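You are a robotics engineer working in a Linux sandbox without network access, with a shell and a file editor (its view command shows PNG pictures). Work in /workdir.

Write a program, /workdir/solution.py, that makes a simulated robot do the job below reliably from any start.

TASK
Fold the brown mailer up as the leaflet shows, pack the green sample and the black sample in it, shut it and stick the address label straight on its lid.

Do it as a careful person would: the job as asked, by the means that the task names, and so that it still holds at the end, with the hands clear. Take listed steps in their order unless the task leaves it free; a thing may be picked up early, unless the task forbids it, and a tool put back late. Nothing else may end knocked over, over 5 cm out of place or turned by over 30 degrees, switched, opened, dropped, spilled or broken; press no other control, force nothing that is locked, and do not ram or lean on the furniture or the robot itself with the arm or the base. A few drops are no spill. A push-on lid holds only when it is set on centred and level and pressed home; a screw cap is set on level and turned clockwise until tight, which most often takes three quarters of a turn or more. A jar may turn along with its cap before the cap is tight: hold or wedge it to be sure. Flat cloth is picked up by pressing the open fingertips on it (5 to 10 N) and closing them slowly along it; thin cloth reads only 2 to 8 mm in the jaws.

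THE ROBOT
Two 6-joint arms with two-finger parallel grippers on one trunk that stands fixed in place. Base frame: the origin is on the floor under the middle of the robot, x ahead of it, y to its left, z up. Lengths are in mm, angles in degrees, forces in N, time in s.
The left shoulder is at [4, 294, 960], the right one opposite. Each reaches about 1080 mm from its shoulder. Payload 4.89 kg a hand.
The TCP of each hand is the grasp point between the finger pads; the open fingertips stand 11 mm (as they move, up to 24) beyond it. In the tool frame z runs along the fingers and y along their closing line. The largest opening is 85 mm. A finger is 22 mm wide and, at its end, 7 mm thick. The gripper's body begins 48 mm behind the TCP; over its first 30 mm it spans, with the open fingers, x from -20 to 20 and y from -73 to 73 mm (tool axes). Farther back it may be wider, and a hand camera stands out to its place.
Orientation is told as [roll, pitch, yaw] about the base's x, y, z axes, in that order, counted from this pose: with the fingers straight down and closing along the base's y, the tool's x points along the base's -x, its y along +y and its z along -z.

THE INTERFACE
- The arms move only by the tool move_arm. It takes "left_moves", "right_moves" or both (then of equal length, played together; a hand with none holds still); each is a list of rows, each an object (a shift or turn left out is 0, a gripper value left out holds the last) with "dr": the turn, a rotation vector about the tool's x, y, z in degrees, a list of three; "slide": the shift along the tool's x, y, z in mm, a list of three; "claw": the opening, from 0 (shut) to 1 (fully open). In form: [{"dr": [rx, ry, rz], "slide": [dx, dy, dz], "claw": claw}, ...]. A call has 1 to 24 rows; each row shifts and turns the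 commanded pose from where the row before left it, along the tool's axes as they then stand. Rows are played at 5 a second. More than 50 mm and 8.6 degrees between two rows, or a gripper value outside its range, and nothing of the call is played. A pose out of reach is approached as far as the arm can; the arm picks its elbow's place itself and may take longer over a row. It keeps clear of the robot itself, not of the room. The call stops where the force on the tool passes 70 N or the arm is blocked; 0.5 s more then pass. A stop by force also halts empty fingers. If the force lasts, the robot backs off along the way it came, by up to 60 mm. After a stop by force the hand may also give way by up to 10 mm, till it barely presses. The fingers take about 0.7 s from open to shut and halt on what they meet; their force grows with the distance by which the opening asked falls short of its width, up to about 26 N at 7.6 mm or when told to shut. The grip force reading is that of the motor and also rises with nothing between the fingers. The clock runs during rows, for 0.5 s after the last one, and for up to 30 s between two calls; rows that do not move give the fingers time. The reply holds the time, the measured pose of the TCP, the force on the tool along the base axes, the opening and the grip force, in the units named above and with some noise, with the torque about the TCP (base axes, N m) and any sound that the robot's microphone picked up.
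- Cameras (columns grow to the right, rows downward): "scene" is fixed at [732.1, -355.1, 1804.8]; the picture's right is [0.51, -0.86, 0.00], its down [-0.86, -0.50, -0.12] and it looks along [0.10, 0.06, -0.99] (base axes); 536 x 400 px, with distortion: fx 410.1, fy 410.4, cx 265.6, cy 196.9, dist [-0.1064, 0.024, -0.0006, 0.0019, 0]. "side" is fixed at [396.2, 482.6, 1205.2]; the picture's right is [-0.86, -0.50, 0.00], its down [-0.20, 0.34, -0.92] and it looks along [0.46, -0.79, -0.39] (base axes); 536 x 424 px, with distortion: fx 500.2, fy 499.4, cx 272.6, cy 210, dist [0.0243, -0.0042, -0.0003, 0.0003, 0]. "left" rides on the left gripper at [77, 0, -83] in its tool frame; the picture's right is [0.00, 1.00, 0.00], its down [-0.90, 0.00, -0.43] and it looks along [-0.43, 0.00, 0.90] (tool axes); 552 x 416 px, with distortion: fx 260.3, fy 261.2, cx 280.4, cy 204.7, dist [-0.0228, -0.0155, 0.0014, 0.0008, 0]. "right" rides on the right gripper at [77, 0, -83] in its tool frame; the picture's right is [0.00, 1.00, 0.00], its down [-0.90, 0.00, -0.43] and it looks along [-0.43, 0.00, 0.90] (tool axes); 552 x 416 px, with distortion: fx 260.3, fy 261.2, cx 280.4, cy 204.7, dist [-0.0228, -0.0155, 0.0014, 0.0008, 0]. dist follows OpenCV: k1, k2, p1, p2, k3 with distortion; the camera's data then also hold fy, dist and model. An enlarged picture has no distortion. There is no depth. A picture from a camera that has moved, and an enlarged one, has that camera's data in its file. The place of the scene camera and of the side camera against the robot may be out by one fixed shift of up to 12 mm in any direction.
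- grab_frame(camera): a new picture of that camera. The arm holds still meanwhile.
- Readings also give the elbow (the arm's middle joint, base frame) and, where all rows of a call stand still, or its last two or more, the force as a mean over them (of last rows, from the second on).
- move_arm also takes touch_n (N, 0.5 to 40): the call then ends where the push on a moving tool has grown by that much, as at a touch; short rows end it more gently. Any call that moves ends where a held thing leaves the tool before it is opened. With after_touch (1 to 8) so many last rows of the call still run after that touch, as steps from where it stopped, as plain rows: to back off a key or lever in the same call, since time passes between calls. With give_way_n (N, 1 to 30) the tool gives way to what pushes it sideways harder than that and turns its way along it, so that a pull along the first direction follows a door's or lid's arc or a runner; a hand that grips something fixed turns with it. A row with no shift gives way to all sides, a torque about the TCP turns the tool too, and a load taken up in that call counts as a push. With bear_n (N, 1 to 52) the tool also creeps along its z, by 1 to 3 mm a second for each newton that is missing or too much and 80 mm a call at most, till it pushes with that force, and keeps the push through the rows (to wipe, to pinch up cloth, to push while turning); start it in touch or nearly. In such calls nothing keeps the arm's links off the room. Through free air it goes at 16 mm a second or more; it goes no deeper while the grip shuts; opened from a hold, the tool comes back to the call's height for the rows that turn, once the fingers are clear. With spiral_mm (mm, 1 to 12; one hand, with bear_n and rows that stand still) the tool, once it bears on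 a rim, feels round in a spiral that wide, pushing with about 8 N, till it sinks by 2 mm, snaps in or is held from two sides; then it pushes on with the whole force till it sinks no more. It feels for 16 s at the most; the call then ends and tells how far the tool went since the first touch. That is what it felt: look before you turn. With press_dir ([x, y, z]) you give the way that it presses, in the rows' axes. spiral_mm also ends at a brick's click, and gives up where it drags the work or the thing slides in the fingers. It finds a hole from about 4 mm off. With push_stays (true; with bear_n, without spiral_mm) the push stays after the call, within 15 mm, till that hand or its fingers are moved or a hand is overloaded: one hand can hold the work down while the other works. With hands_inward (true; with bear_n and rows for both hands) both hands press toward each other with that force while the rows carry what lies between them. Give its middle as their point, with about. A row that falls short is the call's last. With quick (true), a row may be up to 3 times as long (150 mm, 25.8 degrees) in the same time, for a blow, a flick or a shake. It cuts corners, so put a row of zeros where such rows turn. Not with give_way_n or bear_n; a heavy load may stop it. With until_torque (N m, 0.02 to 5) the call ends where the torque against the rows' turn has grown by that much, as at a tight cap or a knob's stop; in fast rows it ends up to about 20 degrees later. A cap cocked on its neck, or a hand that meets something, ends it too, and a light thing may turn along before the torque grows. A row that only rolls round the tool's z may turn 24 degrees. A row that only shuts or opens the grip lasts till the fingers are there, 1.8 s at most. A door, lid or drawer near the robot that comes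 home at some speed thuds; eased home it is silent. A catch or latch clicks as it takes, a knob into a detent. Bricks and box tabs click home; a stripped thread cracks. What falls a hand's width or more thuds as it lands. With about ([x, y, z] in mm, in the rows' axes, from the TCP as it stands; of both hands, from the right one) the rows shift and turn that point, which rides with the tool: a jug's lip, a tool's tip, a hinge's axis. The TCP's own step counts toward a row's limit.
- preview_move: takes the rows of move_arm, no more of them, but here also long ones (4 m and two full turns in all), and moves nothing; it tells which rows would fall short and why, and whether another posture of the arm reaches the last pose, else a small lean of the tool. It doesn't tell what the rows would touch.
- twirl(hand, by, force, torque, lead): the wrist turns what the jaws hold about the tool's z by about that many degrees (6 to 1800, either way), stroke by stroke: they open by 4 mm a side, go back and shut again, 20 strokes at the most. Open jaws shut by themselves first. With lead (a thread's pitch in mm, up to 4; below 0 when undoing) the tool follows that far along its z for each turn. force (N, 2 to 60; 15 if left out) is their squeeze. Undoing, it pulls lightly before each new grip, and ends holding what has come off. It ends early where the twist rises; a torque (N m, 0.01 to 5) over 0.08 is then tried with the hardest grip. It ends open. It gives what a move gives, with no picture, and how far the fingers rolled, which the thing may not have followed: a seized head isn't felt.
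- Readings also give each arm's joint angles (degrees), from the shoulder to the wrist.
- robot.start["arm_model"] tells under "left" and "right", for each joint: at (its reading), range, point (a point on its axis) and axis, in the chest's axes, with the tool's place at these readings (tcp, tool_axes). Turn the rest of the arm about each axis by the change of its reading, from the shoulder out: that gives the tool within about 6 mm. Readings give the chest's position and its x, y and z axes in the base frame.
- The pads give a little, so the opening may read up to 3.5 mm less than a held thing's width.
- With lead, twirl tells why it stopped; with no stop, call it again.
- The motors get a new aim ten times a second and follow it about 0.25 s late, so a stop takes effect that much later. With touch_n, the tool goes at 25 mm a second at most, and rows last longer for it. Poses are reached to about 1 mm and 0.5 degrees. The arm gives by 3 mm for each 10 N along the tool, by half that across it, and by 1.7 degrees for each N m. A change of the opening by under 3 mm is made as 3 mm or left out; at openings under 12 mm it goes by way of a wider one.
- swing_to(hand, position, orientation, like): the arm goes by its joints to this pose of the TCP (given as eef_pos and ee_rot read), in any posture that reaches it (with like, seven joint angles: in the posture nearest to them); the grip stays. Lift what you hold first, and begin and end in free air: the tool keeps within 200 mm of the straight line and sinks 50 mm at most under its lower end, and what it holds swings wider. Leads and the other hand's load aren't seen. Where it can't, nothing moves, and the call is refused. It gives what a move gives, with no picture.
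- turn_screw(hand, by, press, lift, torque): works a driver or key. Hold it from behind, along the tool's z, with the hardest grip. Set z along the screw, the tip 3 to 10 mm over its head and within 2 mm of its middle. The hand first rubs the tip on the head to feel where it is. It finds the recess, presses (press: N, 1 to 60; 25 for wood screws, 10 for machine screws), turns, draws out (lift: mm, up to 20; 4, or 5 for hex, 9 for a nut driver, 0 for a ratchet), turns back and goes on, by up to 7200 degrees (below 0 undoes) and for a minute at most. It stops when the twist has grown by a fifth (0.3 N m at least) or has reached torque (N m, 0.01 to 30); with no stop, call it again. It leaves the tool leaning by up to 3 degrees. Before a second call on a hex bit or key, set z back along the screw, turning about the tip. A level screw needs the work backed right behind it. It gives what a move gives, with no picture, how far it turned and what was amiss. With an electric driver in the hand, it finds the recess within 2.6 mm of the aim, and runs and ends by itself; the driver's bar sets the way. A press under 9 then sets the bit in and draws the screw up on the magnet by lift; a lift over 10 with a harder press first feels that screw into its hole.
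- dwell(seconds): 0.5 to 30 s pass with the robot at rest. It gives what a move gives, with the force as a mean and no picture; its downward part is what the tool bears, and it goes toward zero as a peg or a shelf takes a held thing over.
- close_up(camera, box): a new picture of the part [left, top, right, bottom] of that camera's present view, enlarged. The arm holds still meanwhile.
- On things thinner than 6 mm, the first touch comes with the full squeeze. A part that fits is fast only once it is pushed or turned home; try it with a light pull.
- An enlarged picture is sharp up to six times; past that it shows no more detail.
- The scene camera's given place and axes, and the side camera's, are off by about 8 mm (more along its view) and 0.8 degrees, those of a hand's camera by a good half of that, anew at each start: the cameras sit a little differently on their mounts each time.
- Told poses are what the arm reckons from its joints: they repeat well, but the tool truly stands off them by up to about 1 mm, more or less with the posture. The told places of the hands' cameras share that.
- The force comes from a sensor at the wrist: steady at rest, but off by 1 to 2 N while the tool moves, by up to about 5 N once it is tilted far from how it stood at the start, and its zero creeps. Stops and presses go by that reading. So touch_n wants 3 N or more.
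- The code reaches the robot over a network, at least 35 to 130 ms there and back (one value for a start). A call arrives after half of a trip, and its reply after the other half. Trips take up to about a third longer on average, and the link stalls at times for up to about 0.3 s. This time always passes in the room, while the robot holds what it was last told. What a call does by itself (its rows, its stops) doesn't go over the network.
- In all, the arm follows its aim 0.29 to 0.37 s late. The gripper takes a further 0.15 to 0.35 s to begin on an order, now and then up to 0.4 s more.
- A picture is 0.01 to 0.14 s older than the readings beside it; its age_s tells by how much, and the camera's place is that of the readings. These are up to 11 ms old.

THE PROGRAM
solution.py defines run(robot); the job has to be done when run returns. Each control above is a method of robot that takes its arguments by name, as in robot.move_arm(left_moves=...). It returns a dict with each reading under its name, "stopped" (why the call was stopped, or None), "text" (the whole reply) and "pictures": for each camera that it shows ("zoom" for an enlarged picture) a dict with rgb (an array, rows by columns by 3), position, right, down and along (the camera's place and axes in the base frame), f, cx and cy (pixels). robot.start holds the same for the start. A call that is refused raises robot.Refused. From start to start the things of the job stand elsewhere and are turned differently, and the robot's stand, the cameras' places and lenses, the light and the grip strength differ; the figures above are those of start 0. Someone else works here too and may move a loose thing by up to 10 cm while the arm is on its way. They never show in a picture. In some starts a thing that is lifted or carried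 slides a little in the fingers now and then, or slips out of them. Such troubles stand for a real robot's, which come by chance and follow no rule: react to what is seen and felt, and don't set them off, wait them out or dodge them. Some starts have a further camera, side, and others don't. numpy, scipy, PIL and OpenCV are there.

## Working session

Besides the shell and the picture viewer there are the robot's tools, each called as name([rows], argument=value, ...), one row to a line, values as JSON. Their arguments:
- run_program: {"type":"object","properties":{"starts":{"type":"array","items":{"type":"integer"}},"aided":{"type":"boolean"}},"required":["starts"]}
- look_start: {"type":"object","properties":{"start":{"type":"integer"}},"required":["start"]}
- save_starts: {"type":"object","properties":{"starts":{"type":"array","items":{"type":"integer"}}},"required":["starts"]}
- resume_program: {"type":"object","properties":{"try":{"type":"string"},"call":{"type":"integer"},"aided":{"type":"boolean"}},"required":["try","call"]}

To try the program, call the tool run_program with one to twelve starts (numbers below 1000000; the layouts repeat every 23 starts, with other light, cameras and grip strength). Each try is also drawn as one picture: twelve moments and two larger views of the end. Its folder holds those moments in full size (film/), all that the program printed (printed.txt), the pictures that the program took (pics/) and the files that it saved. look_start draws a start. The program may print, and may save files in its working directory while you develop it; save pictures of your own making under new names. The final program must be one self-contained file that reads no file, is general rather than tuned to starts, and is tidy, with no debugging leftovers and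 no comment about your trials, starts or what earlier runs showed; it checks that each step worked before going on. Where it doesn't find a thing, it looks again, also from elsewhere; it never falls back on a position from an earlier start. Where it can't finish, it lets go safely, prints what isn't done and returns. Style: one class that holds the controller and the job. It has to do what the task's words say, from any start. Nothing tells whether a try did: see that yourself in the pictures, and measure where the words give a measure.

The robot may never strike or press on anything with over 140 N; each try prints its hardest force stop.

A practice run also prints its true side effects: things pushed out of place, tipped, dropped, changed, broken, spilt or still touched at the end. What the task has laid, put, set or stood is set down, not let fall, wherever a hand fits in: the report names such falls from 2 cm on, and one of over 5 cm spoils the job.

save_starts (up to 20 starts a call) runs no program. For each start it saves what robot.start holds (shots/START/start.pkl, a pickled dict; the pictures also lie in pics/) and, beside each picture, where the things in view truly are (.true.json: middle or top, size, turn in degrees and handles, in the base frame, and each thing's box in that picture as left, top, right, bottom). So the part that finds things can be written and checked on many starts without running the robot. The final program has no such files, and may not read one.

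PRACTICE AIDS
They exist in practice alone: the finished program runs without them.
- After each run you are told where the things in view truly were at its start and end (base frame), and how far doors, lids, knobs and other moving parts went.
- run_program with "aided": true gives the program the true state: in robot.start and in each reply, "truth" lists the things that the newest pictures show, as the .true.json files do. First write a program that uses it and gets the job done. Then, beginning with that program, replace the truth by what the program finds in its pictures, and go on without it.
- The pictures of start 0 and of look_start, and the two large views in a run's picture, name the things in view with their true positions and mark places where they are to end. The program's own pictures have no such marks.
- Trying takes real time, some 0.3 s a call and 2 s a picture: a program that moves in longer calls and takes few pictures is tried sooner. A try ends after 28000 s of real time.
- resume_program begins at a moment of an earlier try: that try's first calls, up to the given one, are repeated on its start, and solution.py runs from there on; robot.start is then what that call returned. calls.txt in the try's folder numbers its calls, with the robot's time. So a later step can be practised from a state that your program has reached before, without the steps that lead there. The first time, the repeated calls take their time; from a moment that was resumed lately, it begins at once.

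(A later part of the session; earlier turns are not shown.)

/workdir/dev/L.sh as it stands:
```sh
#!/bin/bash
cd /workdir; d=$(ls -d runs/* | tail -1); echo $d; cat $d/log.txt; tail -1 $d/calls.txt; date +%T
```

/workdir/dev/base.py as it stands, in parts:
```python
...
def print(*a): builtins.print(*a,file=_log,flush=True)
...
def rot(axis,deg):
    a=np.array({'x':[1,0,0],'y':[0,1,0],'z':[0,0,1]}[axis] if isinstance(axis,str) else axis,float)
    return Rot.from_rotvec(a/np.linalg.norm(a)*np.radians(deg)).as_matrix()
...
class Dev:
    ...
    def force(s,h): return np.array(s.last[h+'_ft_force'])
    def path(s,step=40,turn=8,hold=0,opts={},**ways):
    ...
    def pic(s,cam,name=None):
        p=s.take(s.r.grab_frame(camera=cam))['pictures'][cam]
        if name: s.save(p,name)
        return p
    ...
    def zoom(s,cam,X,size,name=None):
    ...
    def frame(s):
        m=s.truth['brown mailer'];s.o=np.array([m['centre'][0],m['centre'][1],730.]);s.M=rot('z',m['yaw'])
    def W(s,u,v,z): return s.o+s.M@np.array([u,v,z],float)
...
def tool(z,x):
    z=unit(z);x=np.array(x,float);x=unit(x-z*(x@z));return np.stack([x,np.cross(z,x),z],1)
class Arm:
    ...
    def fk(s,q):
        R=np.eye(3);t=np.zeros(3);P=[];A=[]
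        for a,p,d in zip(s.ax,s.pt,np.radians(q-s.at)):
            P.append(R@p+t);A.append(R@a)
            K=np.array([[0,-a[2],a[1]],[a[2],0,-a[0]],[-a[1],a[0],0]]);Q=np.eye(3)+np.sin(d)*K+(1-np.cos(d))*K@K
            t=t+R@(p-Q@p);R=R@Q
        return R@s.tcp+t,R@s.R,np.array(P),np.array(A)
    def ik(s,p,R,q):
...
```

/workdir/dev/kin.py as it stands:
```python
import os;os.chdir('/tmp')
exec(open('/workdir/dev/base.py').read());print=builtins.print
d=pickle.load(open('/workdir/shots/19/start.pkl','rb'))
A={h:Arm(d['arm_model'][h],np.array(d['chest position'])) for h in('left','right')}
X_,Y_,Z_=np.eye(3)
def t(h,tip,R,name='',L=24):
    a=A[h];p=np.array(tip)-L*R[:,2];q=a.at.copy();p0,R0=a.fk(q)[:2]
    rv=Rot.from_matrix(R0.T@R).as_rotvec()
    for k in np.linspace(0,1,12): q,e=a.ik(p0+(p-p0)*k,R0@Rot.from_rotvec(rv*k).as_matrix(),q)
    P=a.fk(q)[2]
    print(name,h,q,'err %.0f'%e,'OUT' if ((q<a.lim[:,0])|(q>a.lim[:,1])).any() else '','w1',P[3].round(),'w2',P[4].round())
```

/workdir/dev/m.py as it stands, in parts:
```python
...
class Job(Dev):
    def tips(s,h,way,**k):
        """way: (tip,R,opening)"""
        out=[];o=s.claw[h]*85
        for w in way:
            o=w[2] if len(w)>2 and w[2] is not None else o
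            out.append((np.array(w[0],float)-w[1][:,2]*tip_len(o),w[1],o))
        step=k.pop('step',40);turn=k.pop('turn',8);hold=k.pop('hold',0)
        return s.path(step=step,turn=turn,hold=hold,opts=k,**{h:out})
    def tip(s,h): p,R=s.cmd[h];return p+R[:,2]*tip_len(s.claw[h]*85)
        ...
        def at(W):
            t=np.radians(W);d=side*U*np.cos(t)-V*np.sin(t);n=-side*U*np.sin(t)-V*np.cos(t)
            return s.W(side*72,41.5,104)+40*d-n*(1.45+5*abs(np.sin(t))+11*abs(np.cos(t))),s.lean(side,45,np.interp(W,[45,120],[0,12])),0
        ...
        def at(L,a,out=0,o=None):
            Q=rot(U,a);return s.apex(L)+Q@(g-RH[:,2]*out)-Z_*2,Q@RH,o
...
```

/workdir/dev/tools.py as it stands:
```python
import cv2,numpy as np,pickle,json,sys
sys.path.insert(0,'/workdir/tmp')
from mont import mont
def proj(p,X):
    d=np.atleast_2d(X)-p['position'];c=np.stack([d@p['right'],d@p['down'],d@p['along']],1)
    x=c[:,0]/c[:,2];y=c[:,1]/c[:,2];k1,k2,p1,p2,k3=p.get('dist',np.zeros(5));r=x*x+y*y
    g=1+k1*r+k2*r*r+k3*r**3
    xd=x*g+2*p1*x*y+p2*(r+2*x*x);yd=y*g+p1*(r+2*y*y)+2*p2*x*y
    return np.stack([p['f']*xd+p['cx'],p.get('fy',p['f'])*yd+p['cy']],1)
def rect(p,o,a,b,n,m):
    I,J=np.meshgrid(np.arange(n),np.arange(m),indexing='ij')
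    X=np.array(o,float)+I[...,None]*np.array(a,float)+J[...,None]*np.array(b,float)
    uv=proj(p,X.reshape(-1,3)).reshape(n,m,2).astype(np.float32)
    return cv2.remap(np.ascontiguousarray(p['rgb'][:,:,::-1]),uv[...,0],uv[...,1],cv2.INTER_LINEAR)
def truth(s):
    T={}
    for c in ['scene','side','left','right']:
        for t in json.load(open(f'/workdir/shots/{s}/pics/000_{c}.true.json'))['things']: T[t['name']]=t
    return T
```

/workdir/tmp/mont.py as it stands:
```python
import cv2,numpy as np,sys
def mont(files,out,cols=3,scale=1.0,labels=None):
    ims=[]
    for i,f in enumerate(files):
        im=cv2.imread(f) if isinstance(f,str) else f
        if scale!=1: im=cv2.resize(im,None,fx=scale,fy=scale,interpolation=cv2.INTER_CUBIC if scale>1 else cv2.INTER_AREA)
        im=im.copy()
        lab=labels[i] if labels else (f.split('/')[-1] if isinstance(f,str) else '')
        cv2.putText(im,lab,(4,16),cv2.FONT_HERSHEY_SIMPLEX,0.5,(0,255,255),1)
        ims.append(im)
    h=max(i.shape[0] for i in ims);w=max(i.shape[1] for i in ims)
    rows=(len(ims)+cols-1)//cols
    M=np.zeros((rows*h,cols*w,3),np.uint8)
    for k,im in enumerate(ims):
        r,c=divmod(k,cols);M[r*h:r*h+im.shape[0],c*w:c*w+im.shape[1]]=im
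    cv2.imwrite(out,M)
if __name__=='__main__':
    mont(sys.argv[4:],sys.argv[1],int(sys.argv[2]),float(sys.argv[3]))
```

```bash
cd /workdir && ls runs/034_start19 runs/034_start19/pics | head -60; cat runs/034_start19/log.txt; python3 - <<'E'
import json
T=json.load(open('/workdir/shots/19/pics/000_scene.true.json'))
for t in T['things']: print(t)
E
```

```text
runs/034_start19:
a0.pkl
a0.png
a1.pkl
a1.png
calls.txt
film
film.png
leaf.pkl
leaf.png
log.txt
pics
printed.txt
solution.py

runs/034_start19/pics:
000_left.json
000_left.png
000_right.json
000_right.png
000_scene.json
000_scene.png
000_side.json
000_side.png
001_scene.json
001_scene.png
007_right.json
007_right.png
009_right.json
009_right.png
012_right.json
012_right.png
014_right.json
014_right.png
016_right.json
016_right.png
019_right.json
019_right.png
020_zoom.json
020_zoom.png
022_right.json
022_right.png
027_right.json
027_right.png
030_right.json
030_right.png
033_right.json
033_right.png
035_right.json
035_right.png
037_right.json
037_right.png
040_right.json
040_right.png
043_right.json
043_right.png
044_zoom.json
044_zoom.png
046_right.json
046_right.png
swung t 2.9 r err [-0.1  0.2  0.1] F [-0.1  1.1  3.4] o 85.3
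[-49.4  35.   95.1  40.2  -9.6 -89.9] [-49.4, 35.0, 0.0, 95.1, 40.7, -9.4, -89.5] None
open F [0.6 0.8 2.7] M [ -2.  50. -13.] o 20.0 0.0 [(array([0. , 0. , 0.2]), -59.0, 0), (array([ 63.6,  -0.9, -38.8]), -59.0, 0)]
shut F [1.  0.9 3. ] M [ -2.  50. -16.] o 0.3 21.7 [(array([ 0. ,  0. , -0.8]), -59.0, 0), (array([ 63.6,  -0.9, -38.8]), -59.0, 0)]
2 F [0.5 1.1 2.7] M [ -1.  49. -12.] o 0.3 21.9 [(array([0. , 0. , 1.2]), -59.0, 4), (array([ 63.6,  -0.9, -38.8]), -59.0, 0)]
4 F [0.6 0.4 2.3] M [ -0.  46. -18.] o 0.3 22.5 [(array([0. , 0. , 1.2]), -59.0, 8), (array([ 63.6,  -0.9, -38.8]), -59.0, 0)]
7 F [0.1 0.8 2.6] M [ -0.  48. -13.] o 0.3 21.8 [(array([0.5, 0.9, 3.2]), -59.0, 6), (array([ 63.6,  -0.9, -38.8]), -59.0, 0)]
later F [0.2 1.1 2.5] M [ -1.  49. -17.] o 0.3 22.2 [(array([0. , 0. , 3.2]), -59.0, 6), (array([ 63.6,  -0.9, -38.8]), -59.0, 0)]
pull F [0.5 0.8 3.8] M [  0.  58. -12.] o 0.3 22.2 [(array([-3.6, -0.2, -0.8]), -59.0, 0), (array([ 63.6,  -0.9, -38.8]), -59.0, 0)]
off F [0.9 0.4 2.8] M [ 0. 52. -8.] o 20.0 0.0 [(array([ 0.3, -1.4, -0.8]), -59.0, 0), (array([ 63.6,  -0.9, -38.8]), -59.0, 0)]
open F [0.8 0.6 2.8] M [-2. 51. -9.] o 20.0 0.0 [(array([ 0.3, -1.4, -0.8]), -59.0, 0), (array([ 63.6,  -0.9, -38.8]), -59.0, 0)]
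shut F [0.6 0.4 3. ] M [-0. 48. -6.] o 0.3 22.4 [(array([ 0.3, -1.4, -0.8]), -59.0, 0), (array([ 63.6,  -0.9, -38.8]), -59.0, 0)]
2 F [0.9 0.9 2.9] M [ -0.  52. -12.] o 0.3 22.1 [(array([ 0.3, -1.4,  0.2]), -59.0, 2), (array([ 63.6,  -0.9, -38.8]), -59.0, 0)]
4 F [0.6 1.4 2.7] M [ -0.  52. -14.] o 0.3 22.1 [(array([ 0.9, -0.5,  1.2]), -59.0, 6), (array([ 63.6,  -0.9, -38.8]), -59.0, 0)]
7 F [0.8 1.5 2.5] M [ -2.  51. -10.] o 0.3 22.4 [(array([ 0.9, -0.5,  3.2]), -59.0, 12), (array([ 63.6,  -0.9, -38.8]), -59.0, 0)]
later F [0.8 1.5 2.5] M [-2. 51. -9.] o 0.3 22.3 [(array([ 0.9, -0.5,  3.2]), -59.0, 12), (array([ 63.6,  -0.9, -38.8]), -59.0, 0)]
pull F [0.8 0.6 3.8] M [ 1. 52. -7.] o 0.3 22.5 [(array([-3.3, -1.5, -0.8]), -59.0, 0), (array([ 63.6,  -0.9, -38.8]), -59.0, 0)]
off F [1.  0.2 3. ] M [ 0. 55. -5.] o 20.0 0.0 [(array([-0.5, -0.9, -0.8]), -59.0, 0), (array([ 63.6,  -0.9, -38.8]), -59.0, 0)]
{'name': 'brown mailer', 'centre': [732.0, -298.0, 731.0], 'size': [166.0, 83.0, 3.0], 'yaw': 67.0, 'tilt': 0, 'foot_top_z': [730.0, 733.0], 'box': [247, 195, 321, 266]}
{'name': 'green sample', 'centre': [799.0, 75.0, 738.0], 'size': [80.0, 54.0, 17.0], 'yaw': 1.0, 'tilt': 0, 'foot_top_z': [730.0, 747.0], 'box': [137, 138, 169, 173]}
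{'name': 'brown mailer inside', 'top': [729.0, -297.0, 733.0], 'size': [122.0, 56.0], 'yaw': 67.0}
{'name': 'black sample', 'centre': [932.0, 37.0, 738.0], 'size': [80.0, 54.0, 17.0], 'yaw': 160.0, 'tilt': 0, 'foot_top_z': [730.0, 747.0], 'box': [169, 98, 206, 133]}
{'name': 'address label', 'centre': [809.0, -570.0, 806.0], 'size': [85.0, 40.0, 0.0], 'yaw': -59.0, 'tilt': 0, 'foot_top_z': [805.0, 806.0], 'box': [389, 220, 429, 244]}
{'name': 'brown mailer left lid wing', 'centre': [567.0, -329.0, 731.0], 'handles': [[553.0, -345.0, 731.0]], 'moves': 'turns', 'axis': [-0.92, 0.4, 0.0], 'pivot': [576.0, -310.0, 731.0], 'now': 0.0, 'shut_open': [90.0, 0.0], 'box': [257, 282, 282, 314]}
{'name': 'brown mailer left back ear', 'centre': [630.0, -361.0, 731.0], 'handles': [[629.0, -373.0, 731.0]], 'moves': 'turns', 'axis': [-0.92, 0.4, 0.0], 'pivot': [635.0, -343.0, 731.0], 'now': 0.0, 'shut_open': [90.0, 0.0], 'box': [281, 266, 306, 288]}
{'name': 'brown mailer left inner wall', 'centre': [662.0, -462.0, 731.0], 'handles': [[653.0, -481.0, 731.0]], 'moves': 'turns', 'axis': [-0.92, 0.4, 0.0], 'pivot': [673.0, -435.0, 731.0], 'now': -0.0, 'shut_open': [90.0, 0.0], 'box': [320, 260, 358, 300]}
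{'name': 'brown mailer tuck flap', 'centre': [543.0, -217.0, 731.0], 'handles': [[526.0, -210.0, 731.0]], 'moves': 'turns', 'axis': [0.4, 0.92, 0.0], 'pivot': [567.0, -227.0, 731.0], 'now': -0.0, 'shut_open': [90.0, 0.0], 'box': [199, 265, 252, 318]}
{'name': 'brown mailer left wall top', 'centre': [675.0, -432.0, 731.0], 'moves': 'turns', 'axis': [-0.92, 0.4, 0.0], 'pivot': [676.0, -429.0, 731.0], 'now': -0.0, 'shut_open': [90.0, 0.0], 'box': [317, 258, 340, 284]}
{'name': 'brown mailer lid', 'centre': [603.0, -243.0, 731.0], 'moves': 'turns', 'axis': [0.4, 0.92, 0.0], 'pivot': [640.0, -259.0, 731.0], 'now': -0.0, 'shut_open': [90.0, 0.0], 'box': [210, 240, 277, 307]}
{'name': 'brown mailer left outer wall', 'centre': [688.0, -402.0, 731.0], 'moves': 'turns', 'axis': [-0.92, 0.4, 0.0], 'pivot': [699.0, -375.0, 731.0], 'now': -0.0, 'shut_open': [90.0, 0.0], 'box': [298, 240, 340, 284]}
{'name': 'brown mailer back wall', 'centre': [667.0, -270.0, 731.0], 'moves': 'turns', 'axis': [0.4, 0.92, 0.0], 'pivot': [694.0, -282.0, 731.0], 'now': -0.0, 'shut_open': [90.0, 0.0], 'box': [231, 220, 297, 284]}
{'name': 'brown mailer left front ear', 'centre': [757.0, -415.0, 731.0], 'handles': [[749.0, -425.0, 731.0]], 'moves': 'turns', 'axis': [-0.92, 0.4, 0.0], 'pivot': [767.0, -400.0, 731.0], 'now': -0.0, 'shut_open': [90.0, 0.0], 'box': [321, 223, 343, 248]}
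{'name': 'brown mailer right lid wing', 'centre': [641.0, -158.0, 731.0], 'handles': [[643.0, -136.0, 731.0]], 'moves': 'turns', 'axis': [0.92, -0.4, 0.0], 'pivot': [633.0, -177.0, 731.0], 'now': 0.0, 'shut_open': [90.0, 0.0], 'box': [203, 235, 232, 262]}
{'name': 'brown mailer right back ear', 'centre': [707.0, -181.0, 731.0], 'handles': [[715.0, -172.0, 731.0]], 'moves': 'turns', 'axis': [0.92, -0.4, 0.0], 'pivot': [698.0, -197.0, 731.0], 'now': 0.0, 'shut_open': [90.0, 0.0], 'box': [226, 211, 247, 236]}
```

View /workdir/start0/pics/000_scene.png

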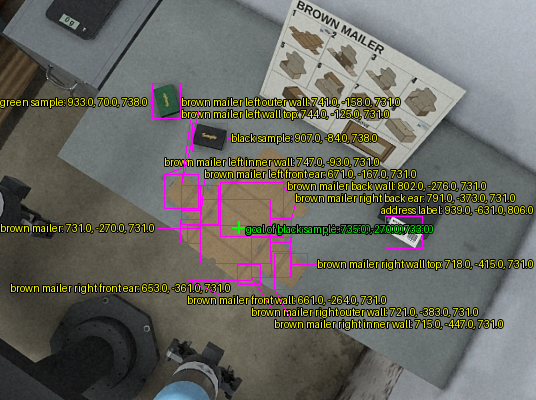

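```bash
cd /workdir && python3 tmp/mont.py tmp/a.png 3 1 runs/034_start19/a1.png runs/034_start19/a0.png runs/034_start19/leaf.png runs/034_start19/pics/007_right.png runs/034_start19/pics/019_right.png runs/034_start19/pics/043_right.png
```

```text
(no output)
```

View /workdir/tmp/a.png

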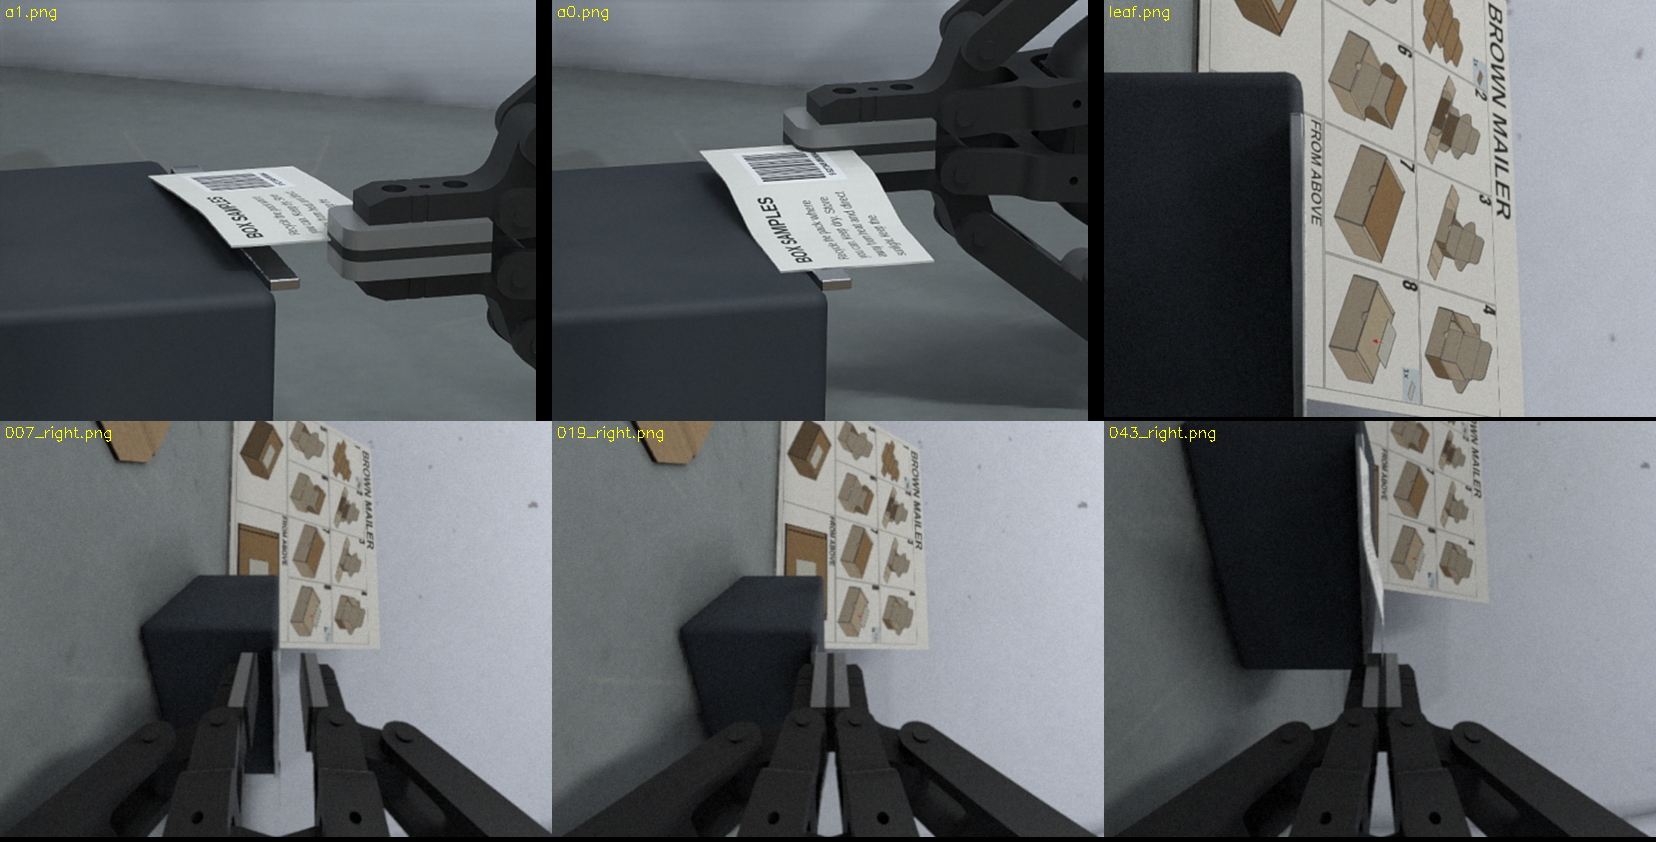

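```bash
cd /workdir && cat > dev/k2.py <<'E'
exec(open('/workdir/dev/kin.py').read())
import json
def truth(s):
    T={}
    for c in ['scene','side','left','right']:
        try:
            for t in json.load(open(f'/workdir/shots/{s}/pics/000_{c}.true.json'))['things']: T[t['name']]=t
        except FileNotFoundError: pass
    return T
def sol(h,tip,R,L=24):
    a=A[h];p=np.array(tip)-L*R[:,2];q=a.at.copy();p0,R0=a.fk(q)[:2]
    rv=Rot.from_matrix(R0.T@R).as_rotvec()
    for k in np.linspace(0,1,12): q,e=a.ik(p0+(p-p0)*k,R0@Rot.from_rotvec(rv*k).as_matrix(),q)
    P=a.fk(q)[2]
    return q,e,min((q-a.lim[:,0]).min(),(a.lim[:,1]-q).min()),P[3][2]-730
def pose(yaw,end,phi,psi,cam):
    Q=rot('z',yaw+90);A_=Q[:,0];B=Q[:,1]
    fall=end*B*np.cos(np.radians(phi))-Z_*np.sin(np.radians(phi))
    z=fall*np.cos(np.radians(psi))+A_*np.sin(np.radians(psi));x=-fall*np.sin(np.radians(psi))+A_*np.cos(np.radians(psi))
    return tool(z,cam*x),-end*B*34-A_*14
if __name__=='__main__':
  for end,phi,psi,cam in((1,35,0,-1),(1,40,30,-1),(1,40,30,1),(-1,35,0,-1),(-1,40,30,-1),(-1,40,30,1)):
    print('end',end,'phi',phi,'psi',psi,'cam',cam)
    out=[]
    for s in list(range(23))+['box']:
        l=truth(s)['address label'] if s!='box' else dict(centre=[680,-170,805],yaw=-90)
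        R,d=pose(l['yaw'],end,phi,psi,cam);q,e,m,z=sol('right',np.array(l['centre'])+d,R)
        out.append('%s:e%.0f m%.0f w2=%.0f el=%.0f z%.0f'%(s,e,m,q[4],q[2],z))
    print(' | '.join(out))
E
python3 dev/k2.py; python3 - <<'E'
import sys;sys.path.insert(0,'/workdir/dev')
from tools import *
for s in range(23):
    try:
        T=truth(s)
    except Exception as e:
        T={}
        for c in ['scene','left','right']:
            for t in json.load(open(f'/workdir/shots/{s}/pics/000_{c}.true.json'))['things']: T[t['name']]=t
        print('noside',end=' ')
    f=lambda n:'%s(%d,%d,%d)'%(n[:5],*T[n]['centre'][:2],T[n]['yaw']) if n in T else n[:5]+'?'
    print(s,*[f(n) for n in('brown mailer','green sample','black sample','address label','mailer leaflet')])
E
```

```text
end 1 phi 35 psi 0 cam -1
0:e59 m-4 w2=47 el=-2 z289 | 1:e85 m14 w2=65 el=16 z316 | 2:e0 m22 w2=72 el=24 z309 | 3:e0 m63 w2=38 el=79 z264 | 4:e66 m3 w2=58 el=5 z301 | 5:e0 m63 w2=38 el=81 z263 | 6:e89 m-13 w2=65 el=-11 z305 | 7:e0 m55 w2=48 el=58 z292 | 8:e0 m14 w2=59 el=16 z303 | 9:e29 m-9 w2=60 el=-7 z303 | 10:e0 m51 w2=40 el=54 z274 | 11:e0 m10 w2=65 el=12 z306 | 12:e0 m61 w2=35 el=81 z239 | 13:e0 m53 w2=38 el=59 z267 | 14:e85 m-10 w2=61 el=-8 z303 | 15:e63 m3 w2=67 el=5 z306 | 16:e0 m36 w2=54 el=38 z299 | 17:e0 m61 w2=36 el=77 z255 | 18:e30 m-9 w2=73 el=-7 z308 | 19:e39 m14 w2=65 el=16 z314 | 20:e40 m14 w2=64 el=16 z313 | 21:e0 m55 w2=37 el=63 z261 | 22:e0 m66 w2=48 el=80 z292 | box:e0 m59 w2=37 el=105 z258
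end 1 phi 40 psi 30 cam -1
0:e0 m46 w2=34 el=51 z232 | 1:e5 m3 w2=47 el=5 z288 | 2:e0 m59 w2=50 el=66 z293 | 3:e0 m59 w2=40 el=105 z176 | 4:e0 m45 w2=39 el=47 z269 | 5:e0 m59 w2=40 el=105 z174 | 6:e0 m24 w2=45 el=26 z285 | 7:e0 m67 w2=34 el=96 z230 | 8:e0 m60 w2=39 el=72 z271 | 9:e0 m55 w2=40 el=61 z273 | 10:e0 m60 w2=37 el=89 z187 | 11:e0 m59 w2=43 el=68 z282 | 12:e0 m62 w2=48 el=100 z158 | 13:e0 m59 w2=39 el=90 z178 | 14:e0 m33 w2=41 el=35 z277 | 15:e0 m39 w2=45 el=41 z286 | 16:e0 m64 w2=36 el=83 z256 | 17:e0 m63 w2=42 el=100 z167 | 18:e0 m48 w2=50 el=50 z293 | 19:e0 m45 w2=45 el=47 z286 | 20:e0 m45 w2=45 el=47 z285 | 21:e0 m60 w2=40 el=91 z173 | 22:e0 m52 w2=34 el=112 z232 | box:e0 m39 w2=41 el=125 z169
end 1 phi 40 psi 30 cam 1
0:e0 m-33 w2=34 el=51 z232 | 1:e5 m-7 w2=47 el=-5 z288 | 2:e0 m59 w2=50 el=66 z293 | 3:e0 m8 w2=40 el=105 z175 | 4:e0 m-61 w2=39 el=47 z269 | 5:e0 m9 w2=40 el=105 z174 | 6:e0 m24 w2=44 el=26 z285 | 7:e0 m-32 w2=34 el=96 z230 | 8:e0 m52 w2=39 el=72 z271 | 9:e0 m54 w2=40 el=61 z273 | 10:e0 m-1 w2=37 el=89 z187 | 11:e0 m59 w2=43 el=68 z282 | 12:e0 m25 w2=48 el=100 z158 | 13:e0 m6 w2=39 el=90 z178 | 14:e0 m33 w2=41 el=35 z277 | 15:e0 m39 w2=45 el=41 z286 | 16:e0 m-50 w2=36 el=83 z256 | 17:e0 m15 w2=42 el=100 z167 | 18:e0 m48 w2=50 el=50 z293 | 19:e0 m45 w2=45 el=47 z286 | 20:e0 m45 w2=45 el=47 z285 | 21:e0 m10 w2=40 el=91 z173 | 22:e0 m-33 w2=34 el=112 z231 | box:e0 m13 w2=41 el=125 z169
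end -1 phi 35 psi 0 cam -1
0:e0 m26 w2=144 el=46 z211 | 1:e0 m44 w2=126 el=92 z158 | 2:e0 m44 w2=126 el=118 z158 | 3:e0 m31 w2=139 el=45 z276 | 4:e0 m31 w2=139 el=80 z179 | 5:e0 m31 w2=139 el=44 z277 | 6:e0 m40 w2=130 el=91 z162 | 7:e0 m25 w2=145 el=80 z233 | 8:e0 m30 w2=140 el=95 z184 | 9:e0 m32 w2=138 el=91 z178 | 10:e0 m27 w2=143 el=36 z261 | 11:e0 m35 w2=135 el=104 z171 | 12:e25 m-7 w2=135 el=-5 z285 | 13:e0 m20 w2=141 el=22 z269 | 14:e0 m35 w2=135 el=84 z170 | 15:e0 m40 w2=130 el=98 z162 | 16:e0 m26 w2=144 el=89 z204 | 17:e0 m19 w2=138 el=21 z280 | 18:e0 m47 w2=123 el=112 z156 | 19:e0 m40 w2=130 el=100 z162 | 20:e0 m39 w2=131 el=98 z164 | 21:e0 m5 w2=140 el=7 z273 | 22:e0 m26 w2=144 el=92 z245 | box:e0 m35 w2=135 el=63 z286
end -1 phi 40 psi 30 cam -1
0:e0 m47 w2=123 el=74 z149 | 1:e0 m60 w2=87 el=104 z141 | 2:e0 m35 w2=83 el=129 z141 | 3:e0 m26 w2=144 el=83 z190 | 4:e0 m59 w2=107 el=97 z143 | 5:e0 m26 w2=144 el=83 z192 | 6:e0 m60 w2=92 el=104 z141 | 7:e0 m40 w2=130 el=102 z156 | 8:e0 m53 w2=109 el=111 z143 | 9:e0 m57 w2=106 el=107 z143 | 10:e0 m30 w2=140 el=76 z173 | 11:e0 m46 w2=99 el=118 z142 | 12:e0 m24 w2=146 el=63 z213 | 13:e0 m28 w2=142 el=71 z180 | 14:e0 m59 w2=100 el=100 z142 | 15:e0 m53 w2=91 el=111 z141 | 16:e0 m51 w2=119 el=107 z147 | 17:e0 m25 w2=145 el=73 z197 | 18:e0 m41 w2=81 el=123 z142 | 19:e0 m51 w2=92 el=113 z141 | 20:e0 m52 w2=93 el=112 z141 | 21:e0 m27 w2=143 el=69 z186 | 22:e0 m36 w2=134 el=113 z161 | box:e0 m24 w2=146 el=96 z212
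end -1 phi 40 psi 30 cam 1
0:e0 m36 w2=123 el=74 z150 | 1:e0 m60 w2=87 el=104 z141 | 2:e0 m35 w2=83 el=129 z141 | 3:e0 m-7 w2=144 el=83 z190 | 4:e0 m50 w2=107 el=97 z143 | 5:e0 m-5 w2=144 el=83 z192 | 6:e0 m60 w2=92 el=104 z141 | 7:e0 m28 w2=130 el=102 z156 | 8:e0 m49 w2=109 el=111 z143 | 9:e0 m51 w2=106 el=107 z143 | 10:e0 m-20 w2=140 el=75 z173 | 11:e0 m46 w2=99 el=118 z142 | 12:e0 m10 w2=146 el=63 z213 | 13:e0 m-14 w2=142 el=71 z180 | 14:e0 m56 w2=100 el=100 z142 | 15:e0 m53 w2=91 el=111 z141 | 16:e0 m40 w2=119 el=107 z147 | 17:e0 m-1 w2=145 el=73 z197 | 18:e0 m41 w2=81 el=123 z142 | 19:e0 m51 w2=92 el=113 z141 | 20:e0 m52 w2=93 el=112 z141 | 21:e0 m-9 w2=143 el=69 z186 | 22:e0 m-32 w2=134 el=113 z161 | box:e0 m-20 w2=146 el=96 z212
0 brown(731,-270,-95) green(933,70,49) black(907,-84,-73) addre(939,-631,-89) maile?
1 brown(774,-383,65) green(696,44,-57) black(935,-135,-139) addre(852,-631,-58) maile?
2 brown(756,-356,138) green(716,-15,151) black(745,-147,175) addre(672,-696,-67) maile?
3 brown(736,-434,-88) green(653,-154,96) black(792,-169,9) addre(792,-656,-122) maile?
4 brown(830,-401,80) green(839,83,87) black(783,-138,-15) addre(849,-677,-78) maile?
5 brown(706,-347,-92) green(873,-79,87) black(730,-11,-19) addre(797,-633,-121) maile?
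6 brown(763,-319,1) green(685,-26,8) black(801,6,-56) addre(827,-690,-67) maile?
7 brown(767,-244,94) green(772,64,-127) black(960,65,86) addre(754,-678,-103) maile?
8 brown(717,-356,-85) green(701,-55,19) black(822,-68,64) addre(788,-587,-75) maile?
9 brown(760,-276,-106) green(929,-112,70) black(705,8,11) addre(812,-618,-74) maile?
10 brown(718,-495,-103) green(739,-46,-80) black(752,-189,66) addre(855,-661,-113) maile?
11 brown(754,-308,-82) green(649,-127,98) black(887,-84,-21) addre(742,-653,-73) maile?
12 brown(759,-317,-124) green(871,-80,-157) black(719,-83,-22) addre(854,-602,-127) maile?
13 brown(807,-414,-128) green(829,34,30) black(827,-195,-42) addre(869,-633,-115) maile?
14 brown(769,-366,-118) green(835,38,161) black(781,-118,-36) addre(848,-677,-72) maile?
15 brown(723,-459,-101) green(676,-246,6) black(705,-75,-22) addre(760,-758,-73) maile?
16 brown(683,-422,-100) green(686,-98,-13) black(819,-140,154) addre(773,-638,-88) maile?
17 brown(738,-375,-111) green(809,-106,-87) black(692,-13,30) addre(836,-619,-122) maile?
18 brown(692,-381,-98) green(773,-3,119) black(900,-126,-124) addre(728,-676,-61) maile?
19 brown(732,-298,67) green(799,75,1) black(932,37,160) addre(809,-570,-59) maile?
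20 brown(719,-304,-103) green(843,79,-107) black(900,-104,-148) addre(788,-671,-68) maile?
21 brown(757,-318,-72) green(891,-32,10) black(960,-127,152) addre(886,-549,-112) maile?
22 brown(757,-310,-113) green(784,19,168) black(886,-68,-62) addre(666,-687,-110) maile?
```

```bash
cd /workdir && cat > dev/r.py <<'E'
def lpose(Q,phi,psi):
    A=Q[:,0];B=Q[:,1]
    fall=B*np.cos(np.radians(phi))-Z_*np.sin(np.radians(phi))
    z=fall*np.cos(np.radians(psi))+A*np.sin(np.radians(psi));x=-fall*np.sin(np.radians(psi))+A*np.cos(np.radians(psi))
    return tool(z,-x)
def run(robot):
    s=Job(robot);s.pic('scene');s.frame()
    h='right';l=s.truth['address label'];c=np.array(l['centre'],float);c[2]=805.8;Q=rot('z',l['yaw']+90);A=Q[:,0];B=Q[:,1]
    R=lpose(Q,38,42)
    def show(t,z=True):
        s.pic(h);l=s.seen.get('address label')
        if z and l: s.zoom('side',l['centre'],170,t)
        print(t,'F',s.force(h),'o',s.last[h+'_opening'],'tip',s.tip(h),[(s.seen[k]['centre'],s.seen[k]['yaw'],s.seen[k]['tilt'],s.seen[k]['foot_top_z']) for k in('address label','label feeder') if k in s.seen])
    G=c-A*10-B*34
    s.tips(h,[(G-R[:,2]*60+Z_*100,R,24),(G-A*30-B*15,R,24)]);s.tips(h,[(G,R)],step=10,hold=2);show('a_open')
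    s.tips(h,[(G,R,10),(G,R,0)],hold=6);show('b_shut')
    s.tips(h,[(G+Z_*10,R)],step=2,hold=2);show('c_10')
    s.tips(h,[(G+Z_*35+B*8,R)],step=3,hold=2);show('d_35')
    s.tips(h,[(G+Z_*90+B*15,R)],step=5,hold=2);show('e_90')
    Q=s.M@rot('z',90);R=lpose(Q,38,42);G=s.W(54,-10,61)
    s.tips(h,[(G+Z_*110,R)],step=20,hold=4);show('f_over')
    s.tips(h,[(G+Z_*110,lpose(Q,10,42))],step=20,hold=4);show('g_over')
E
cat dev/base.py dev/m.py dev/r.py > solution.py
```

```text
(no output)
```

resume_program(try="runs/027_start19", call=266, aided=true)

```text
start 19: the program crashed; ended at 539 s after 2 calls; force stops 0; side effects: none; picture: runs/035_start19/film.png
truly, at the start (base frame, mm): brown mailer middle [732.0, -298.0, 731.0], turned 67.0 degrees; green sample middle [799.0, 75.0, 738.0], turned 1.0 degrees; brown mailer inside top [729.0, -297.0, 733.0], turned 67.0 degrees; black sample middle [932.0, 37.0, 738.0], turned 160.0 degrees; address label middle [809.0, -570.0, 806.0], turned -59.0 degrees; brown mailer left lid wing middle [567.0, -329.0, 731.0], turned to 0.0 degrees (shut 90.0, open 0.0); brown mailer left back ear middle [630.0, -361.0, 731.0], turned to 0.0 degrees (shut 90.0, open 0.0); brown mailer left inner wall middle [662.0, -462.0, 731.0], turned to -0.0 degrees (shut 90.0, open 0.0); brown mailer tuck flap middle [543.0, -217.0, 731.0], turned to -0.0 degrees (shut 90.0, open 0.0); brown mailer left wall top middle [675.0, -432.0, 731.0], turned to -0.0 degrees (shut 90.0, open 0.0); brown mailer lid middle [603.0, -243.0, 731.0], turned to -0.0 degrees (shut 90.0, open 0.0); brown mailer left outer wall middle [688.0, -402.0, 731.0], turned to -0.0 degrees (shut 90.0, open 0.0); brown mailer back wall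 middle [667.0, -270.0, 731.0], turned to -0.0 degrees (shut 90.0, open 0.0); brown mailer left front ear middle [757.0, -415.0, 731.0], turned to -0.0 degrees (shut 90.0, open 0.0); brown mailer right lid wing middle [641.0, -158.0, 731.0], turned to 0.0 degrees (shut 90.0, open 0.0); brown mailer right back ear middle [707.0, -181.0, 731.0], turned to 0.0 degrees (shut 90.0, open 0.0)
truly, at the end (base frame, mm): address label middle [809.0, -570.0, 806.0], turned -59.0 degrees; label feeder middle [864.0, -538.0, 767.0], turned -59.0 degrees; brown mailer left wall top middle [671.0, -73.0, 791.0], turned to 82.1 degrees (shut 90.0, open 0.0); brown mailer left outer wall middle [672.0, -70.0, 761.0], turned to 89.6 degrees (shut 90.0, open 0.0); brown mailer left inner wall middle [671.0, -77.0, 763.0], turned to 97.1 degrees (shut 90.0, open 0.0); brown mailer left lid wing middle [673.0, -83.0, 768.0], turned to 94.8 degrees (shut 90.0, open 0.0); brown mailer front wall middle [621.0, -149.0, 761.0], turned to 89.2 degrees (shut 90.0, open 0.0); brown mailer tuck flap middle [624.0, -149.0, 761.0], turned to 88.1 degrees (shut 90.0, open 0.0); brown mailer lid middle [663.0, -153.0, 789.0], turned to 91.5 degrees (shut 90.0, open 0.0)
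truly, parts that move: brown mailer left lid wing turns from 90 (shut) to 0 (open) degrees: 0 at the start, 0 to 94.8 on the way, 94.8 at the end; brown mailer left back ear turns from 90 (shut) to 0 (open) degrees: 0 at the start, 0 to 0 on the way, 0 at the end; brown mailer left inner wall turns from 90 (shut) to 0 (open) degrees: -0 at the start, -0 to 97.1 on the way, 97.1 at the end; brown mailer tuck flap turns from 90 (shut) to 0 (open) degrees: -0 at the start, -0 to 88.1 on the way, 88.1 at the end; brown mailer left wall top turns from 90 (shut) to 0 (open) degrees: -0 at the start, -0 to 82.1 on the way, 82.1 at the end; brown mailer lid turns from 90 (shut) to 0 (open) degrees: -0 at the start, -0 to 91.5 on the way, 91.5 at the end; brown mailer left outer wall turns from 90 (shut) to 0 (open) degrees: -0 at the start, -0 to 89.6 on the way, 89.6 at the end; brown mailer back wall turns from 90 (shut) to 0 (open) degrees: -0 at the start, -0 to 91.2 on the way, 91.2 at the end
Traceback (most recent call last):
  File "solution.py", line 364, in run
    s.tips(h,[(G-R[:,2]*60+Z_*100,R,24),(G-A*30-B*15,R,24)]);s.tips(h,[(G,R)],step=10,hold=2);show('a_open')
    ~~~~~~^^^^^^^^^^^^^^^^^^^^^^^^^^^^^^^^^^^^^^^^^^^^^^^^^^
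  File "solution.py", line 133, in tips
    return s.path(step=step,turn=turn,hold=hold,opts=k,**{h:out})
           ~~~~~~^^^^^^^^^^^^^^^^^^^^^^^^^^^^^^^^^^^^^^^^^^^^^^^^
  File "solution.py", line 59, in path
    if 'blocked' in rep['stopped']: raise Quit()
                                    ^^^^^^^^^^^^
<run_path>.Quit
```

```bash
cd /workdir && dev/L.sh; d=$(ls -d runs/* | tail -1); python3 tmp/mont.py tmp/a.png 4 0.8 $d/[a-g]_*.png $(ls $d/pics/*right.png | tail -1)
```

```text
runs/035_start19
  text: the right forearm leant on something, up to 136 N | hardest press of base, trunk or arm so far: 33 N | stops so far: 1 | stopped in row 11 (right hand): the arm was blocked; the commanded pose is now the measured one
268 539.3 s move_arm
19:10:34ls: cannot access 'runs/035_start19/pics/*right.png': No such file or directory
[ WARN:0@0.005] global loadsave.cpp:275 findDecoder imread_('runs/035_start19/[a-g]_*.png'): can't open/read file: check file path/integrity
Traceback (most recent call last):
  File "/workdir/tmp/mont.py", line 18, in <module>
    mont(sys.argv[4:],sys.argv[1],int(sys.argv[2]),float(sys.argv[3]))
    ~~~~^^^^^^^^^^^^^^^^^^^^^^^^^^^^^^^^^^^^^^^^^^^^^^^^^^^^^^^^^^^^^^
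  File "/workdir/tmp/mont.py", line 6, in mont
    if scale!=1: im=cv2.resize(im,None,fx=scale,fy=scale,interpolation=cv2.INTER_CUBIC if scale>1 else cv2.INTER_AREA)
                    ~~~~~~~~~~^^^^^^^^^^^^^^^^^^^^^^^^^^^^^^^^^^^^^^^^^^^^^^^^^^^^^^^^^^^^^^^^^^^^^^^^^^^^^^^^^^^^^^^^
cv2.error: OpenCV(4.12.0) /io/opencv/modules/imgproc/src/resize.cpp:4208: error: (-215:Assertion failed) !ssize.empty() in function 'resize'
```

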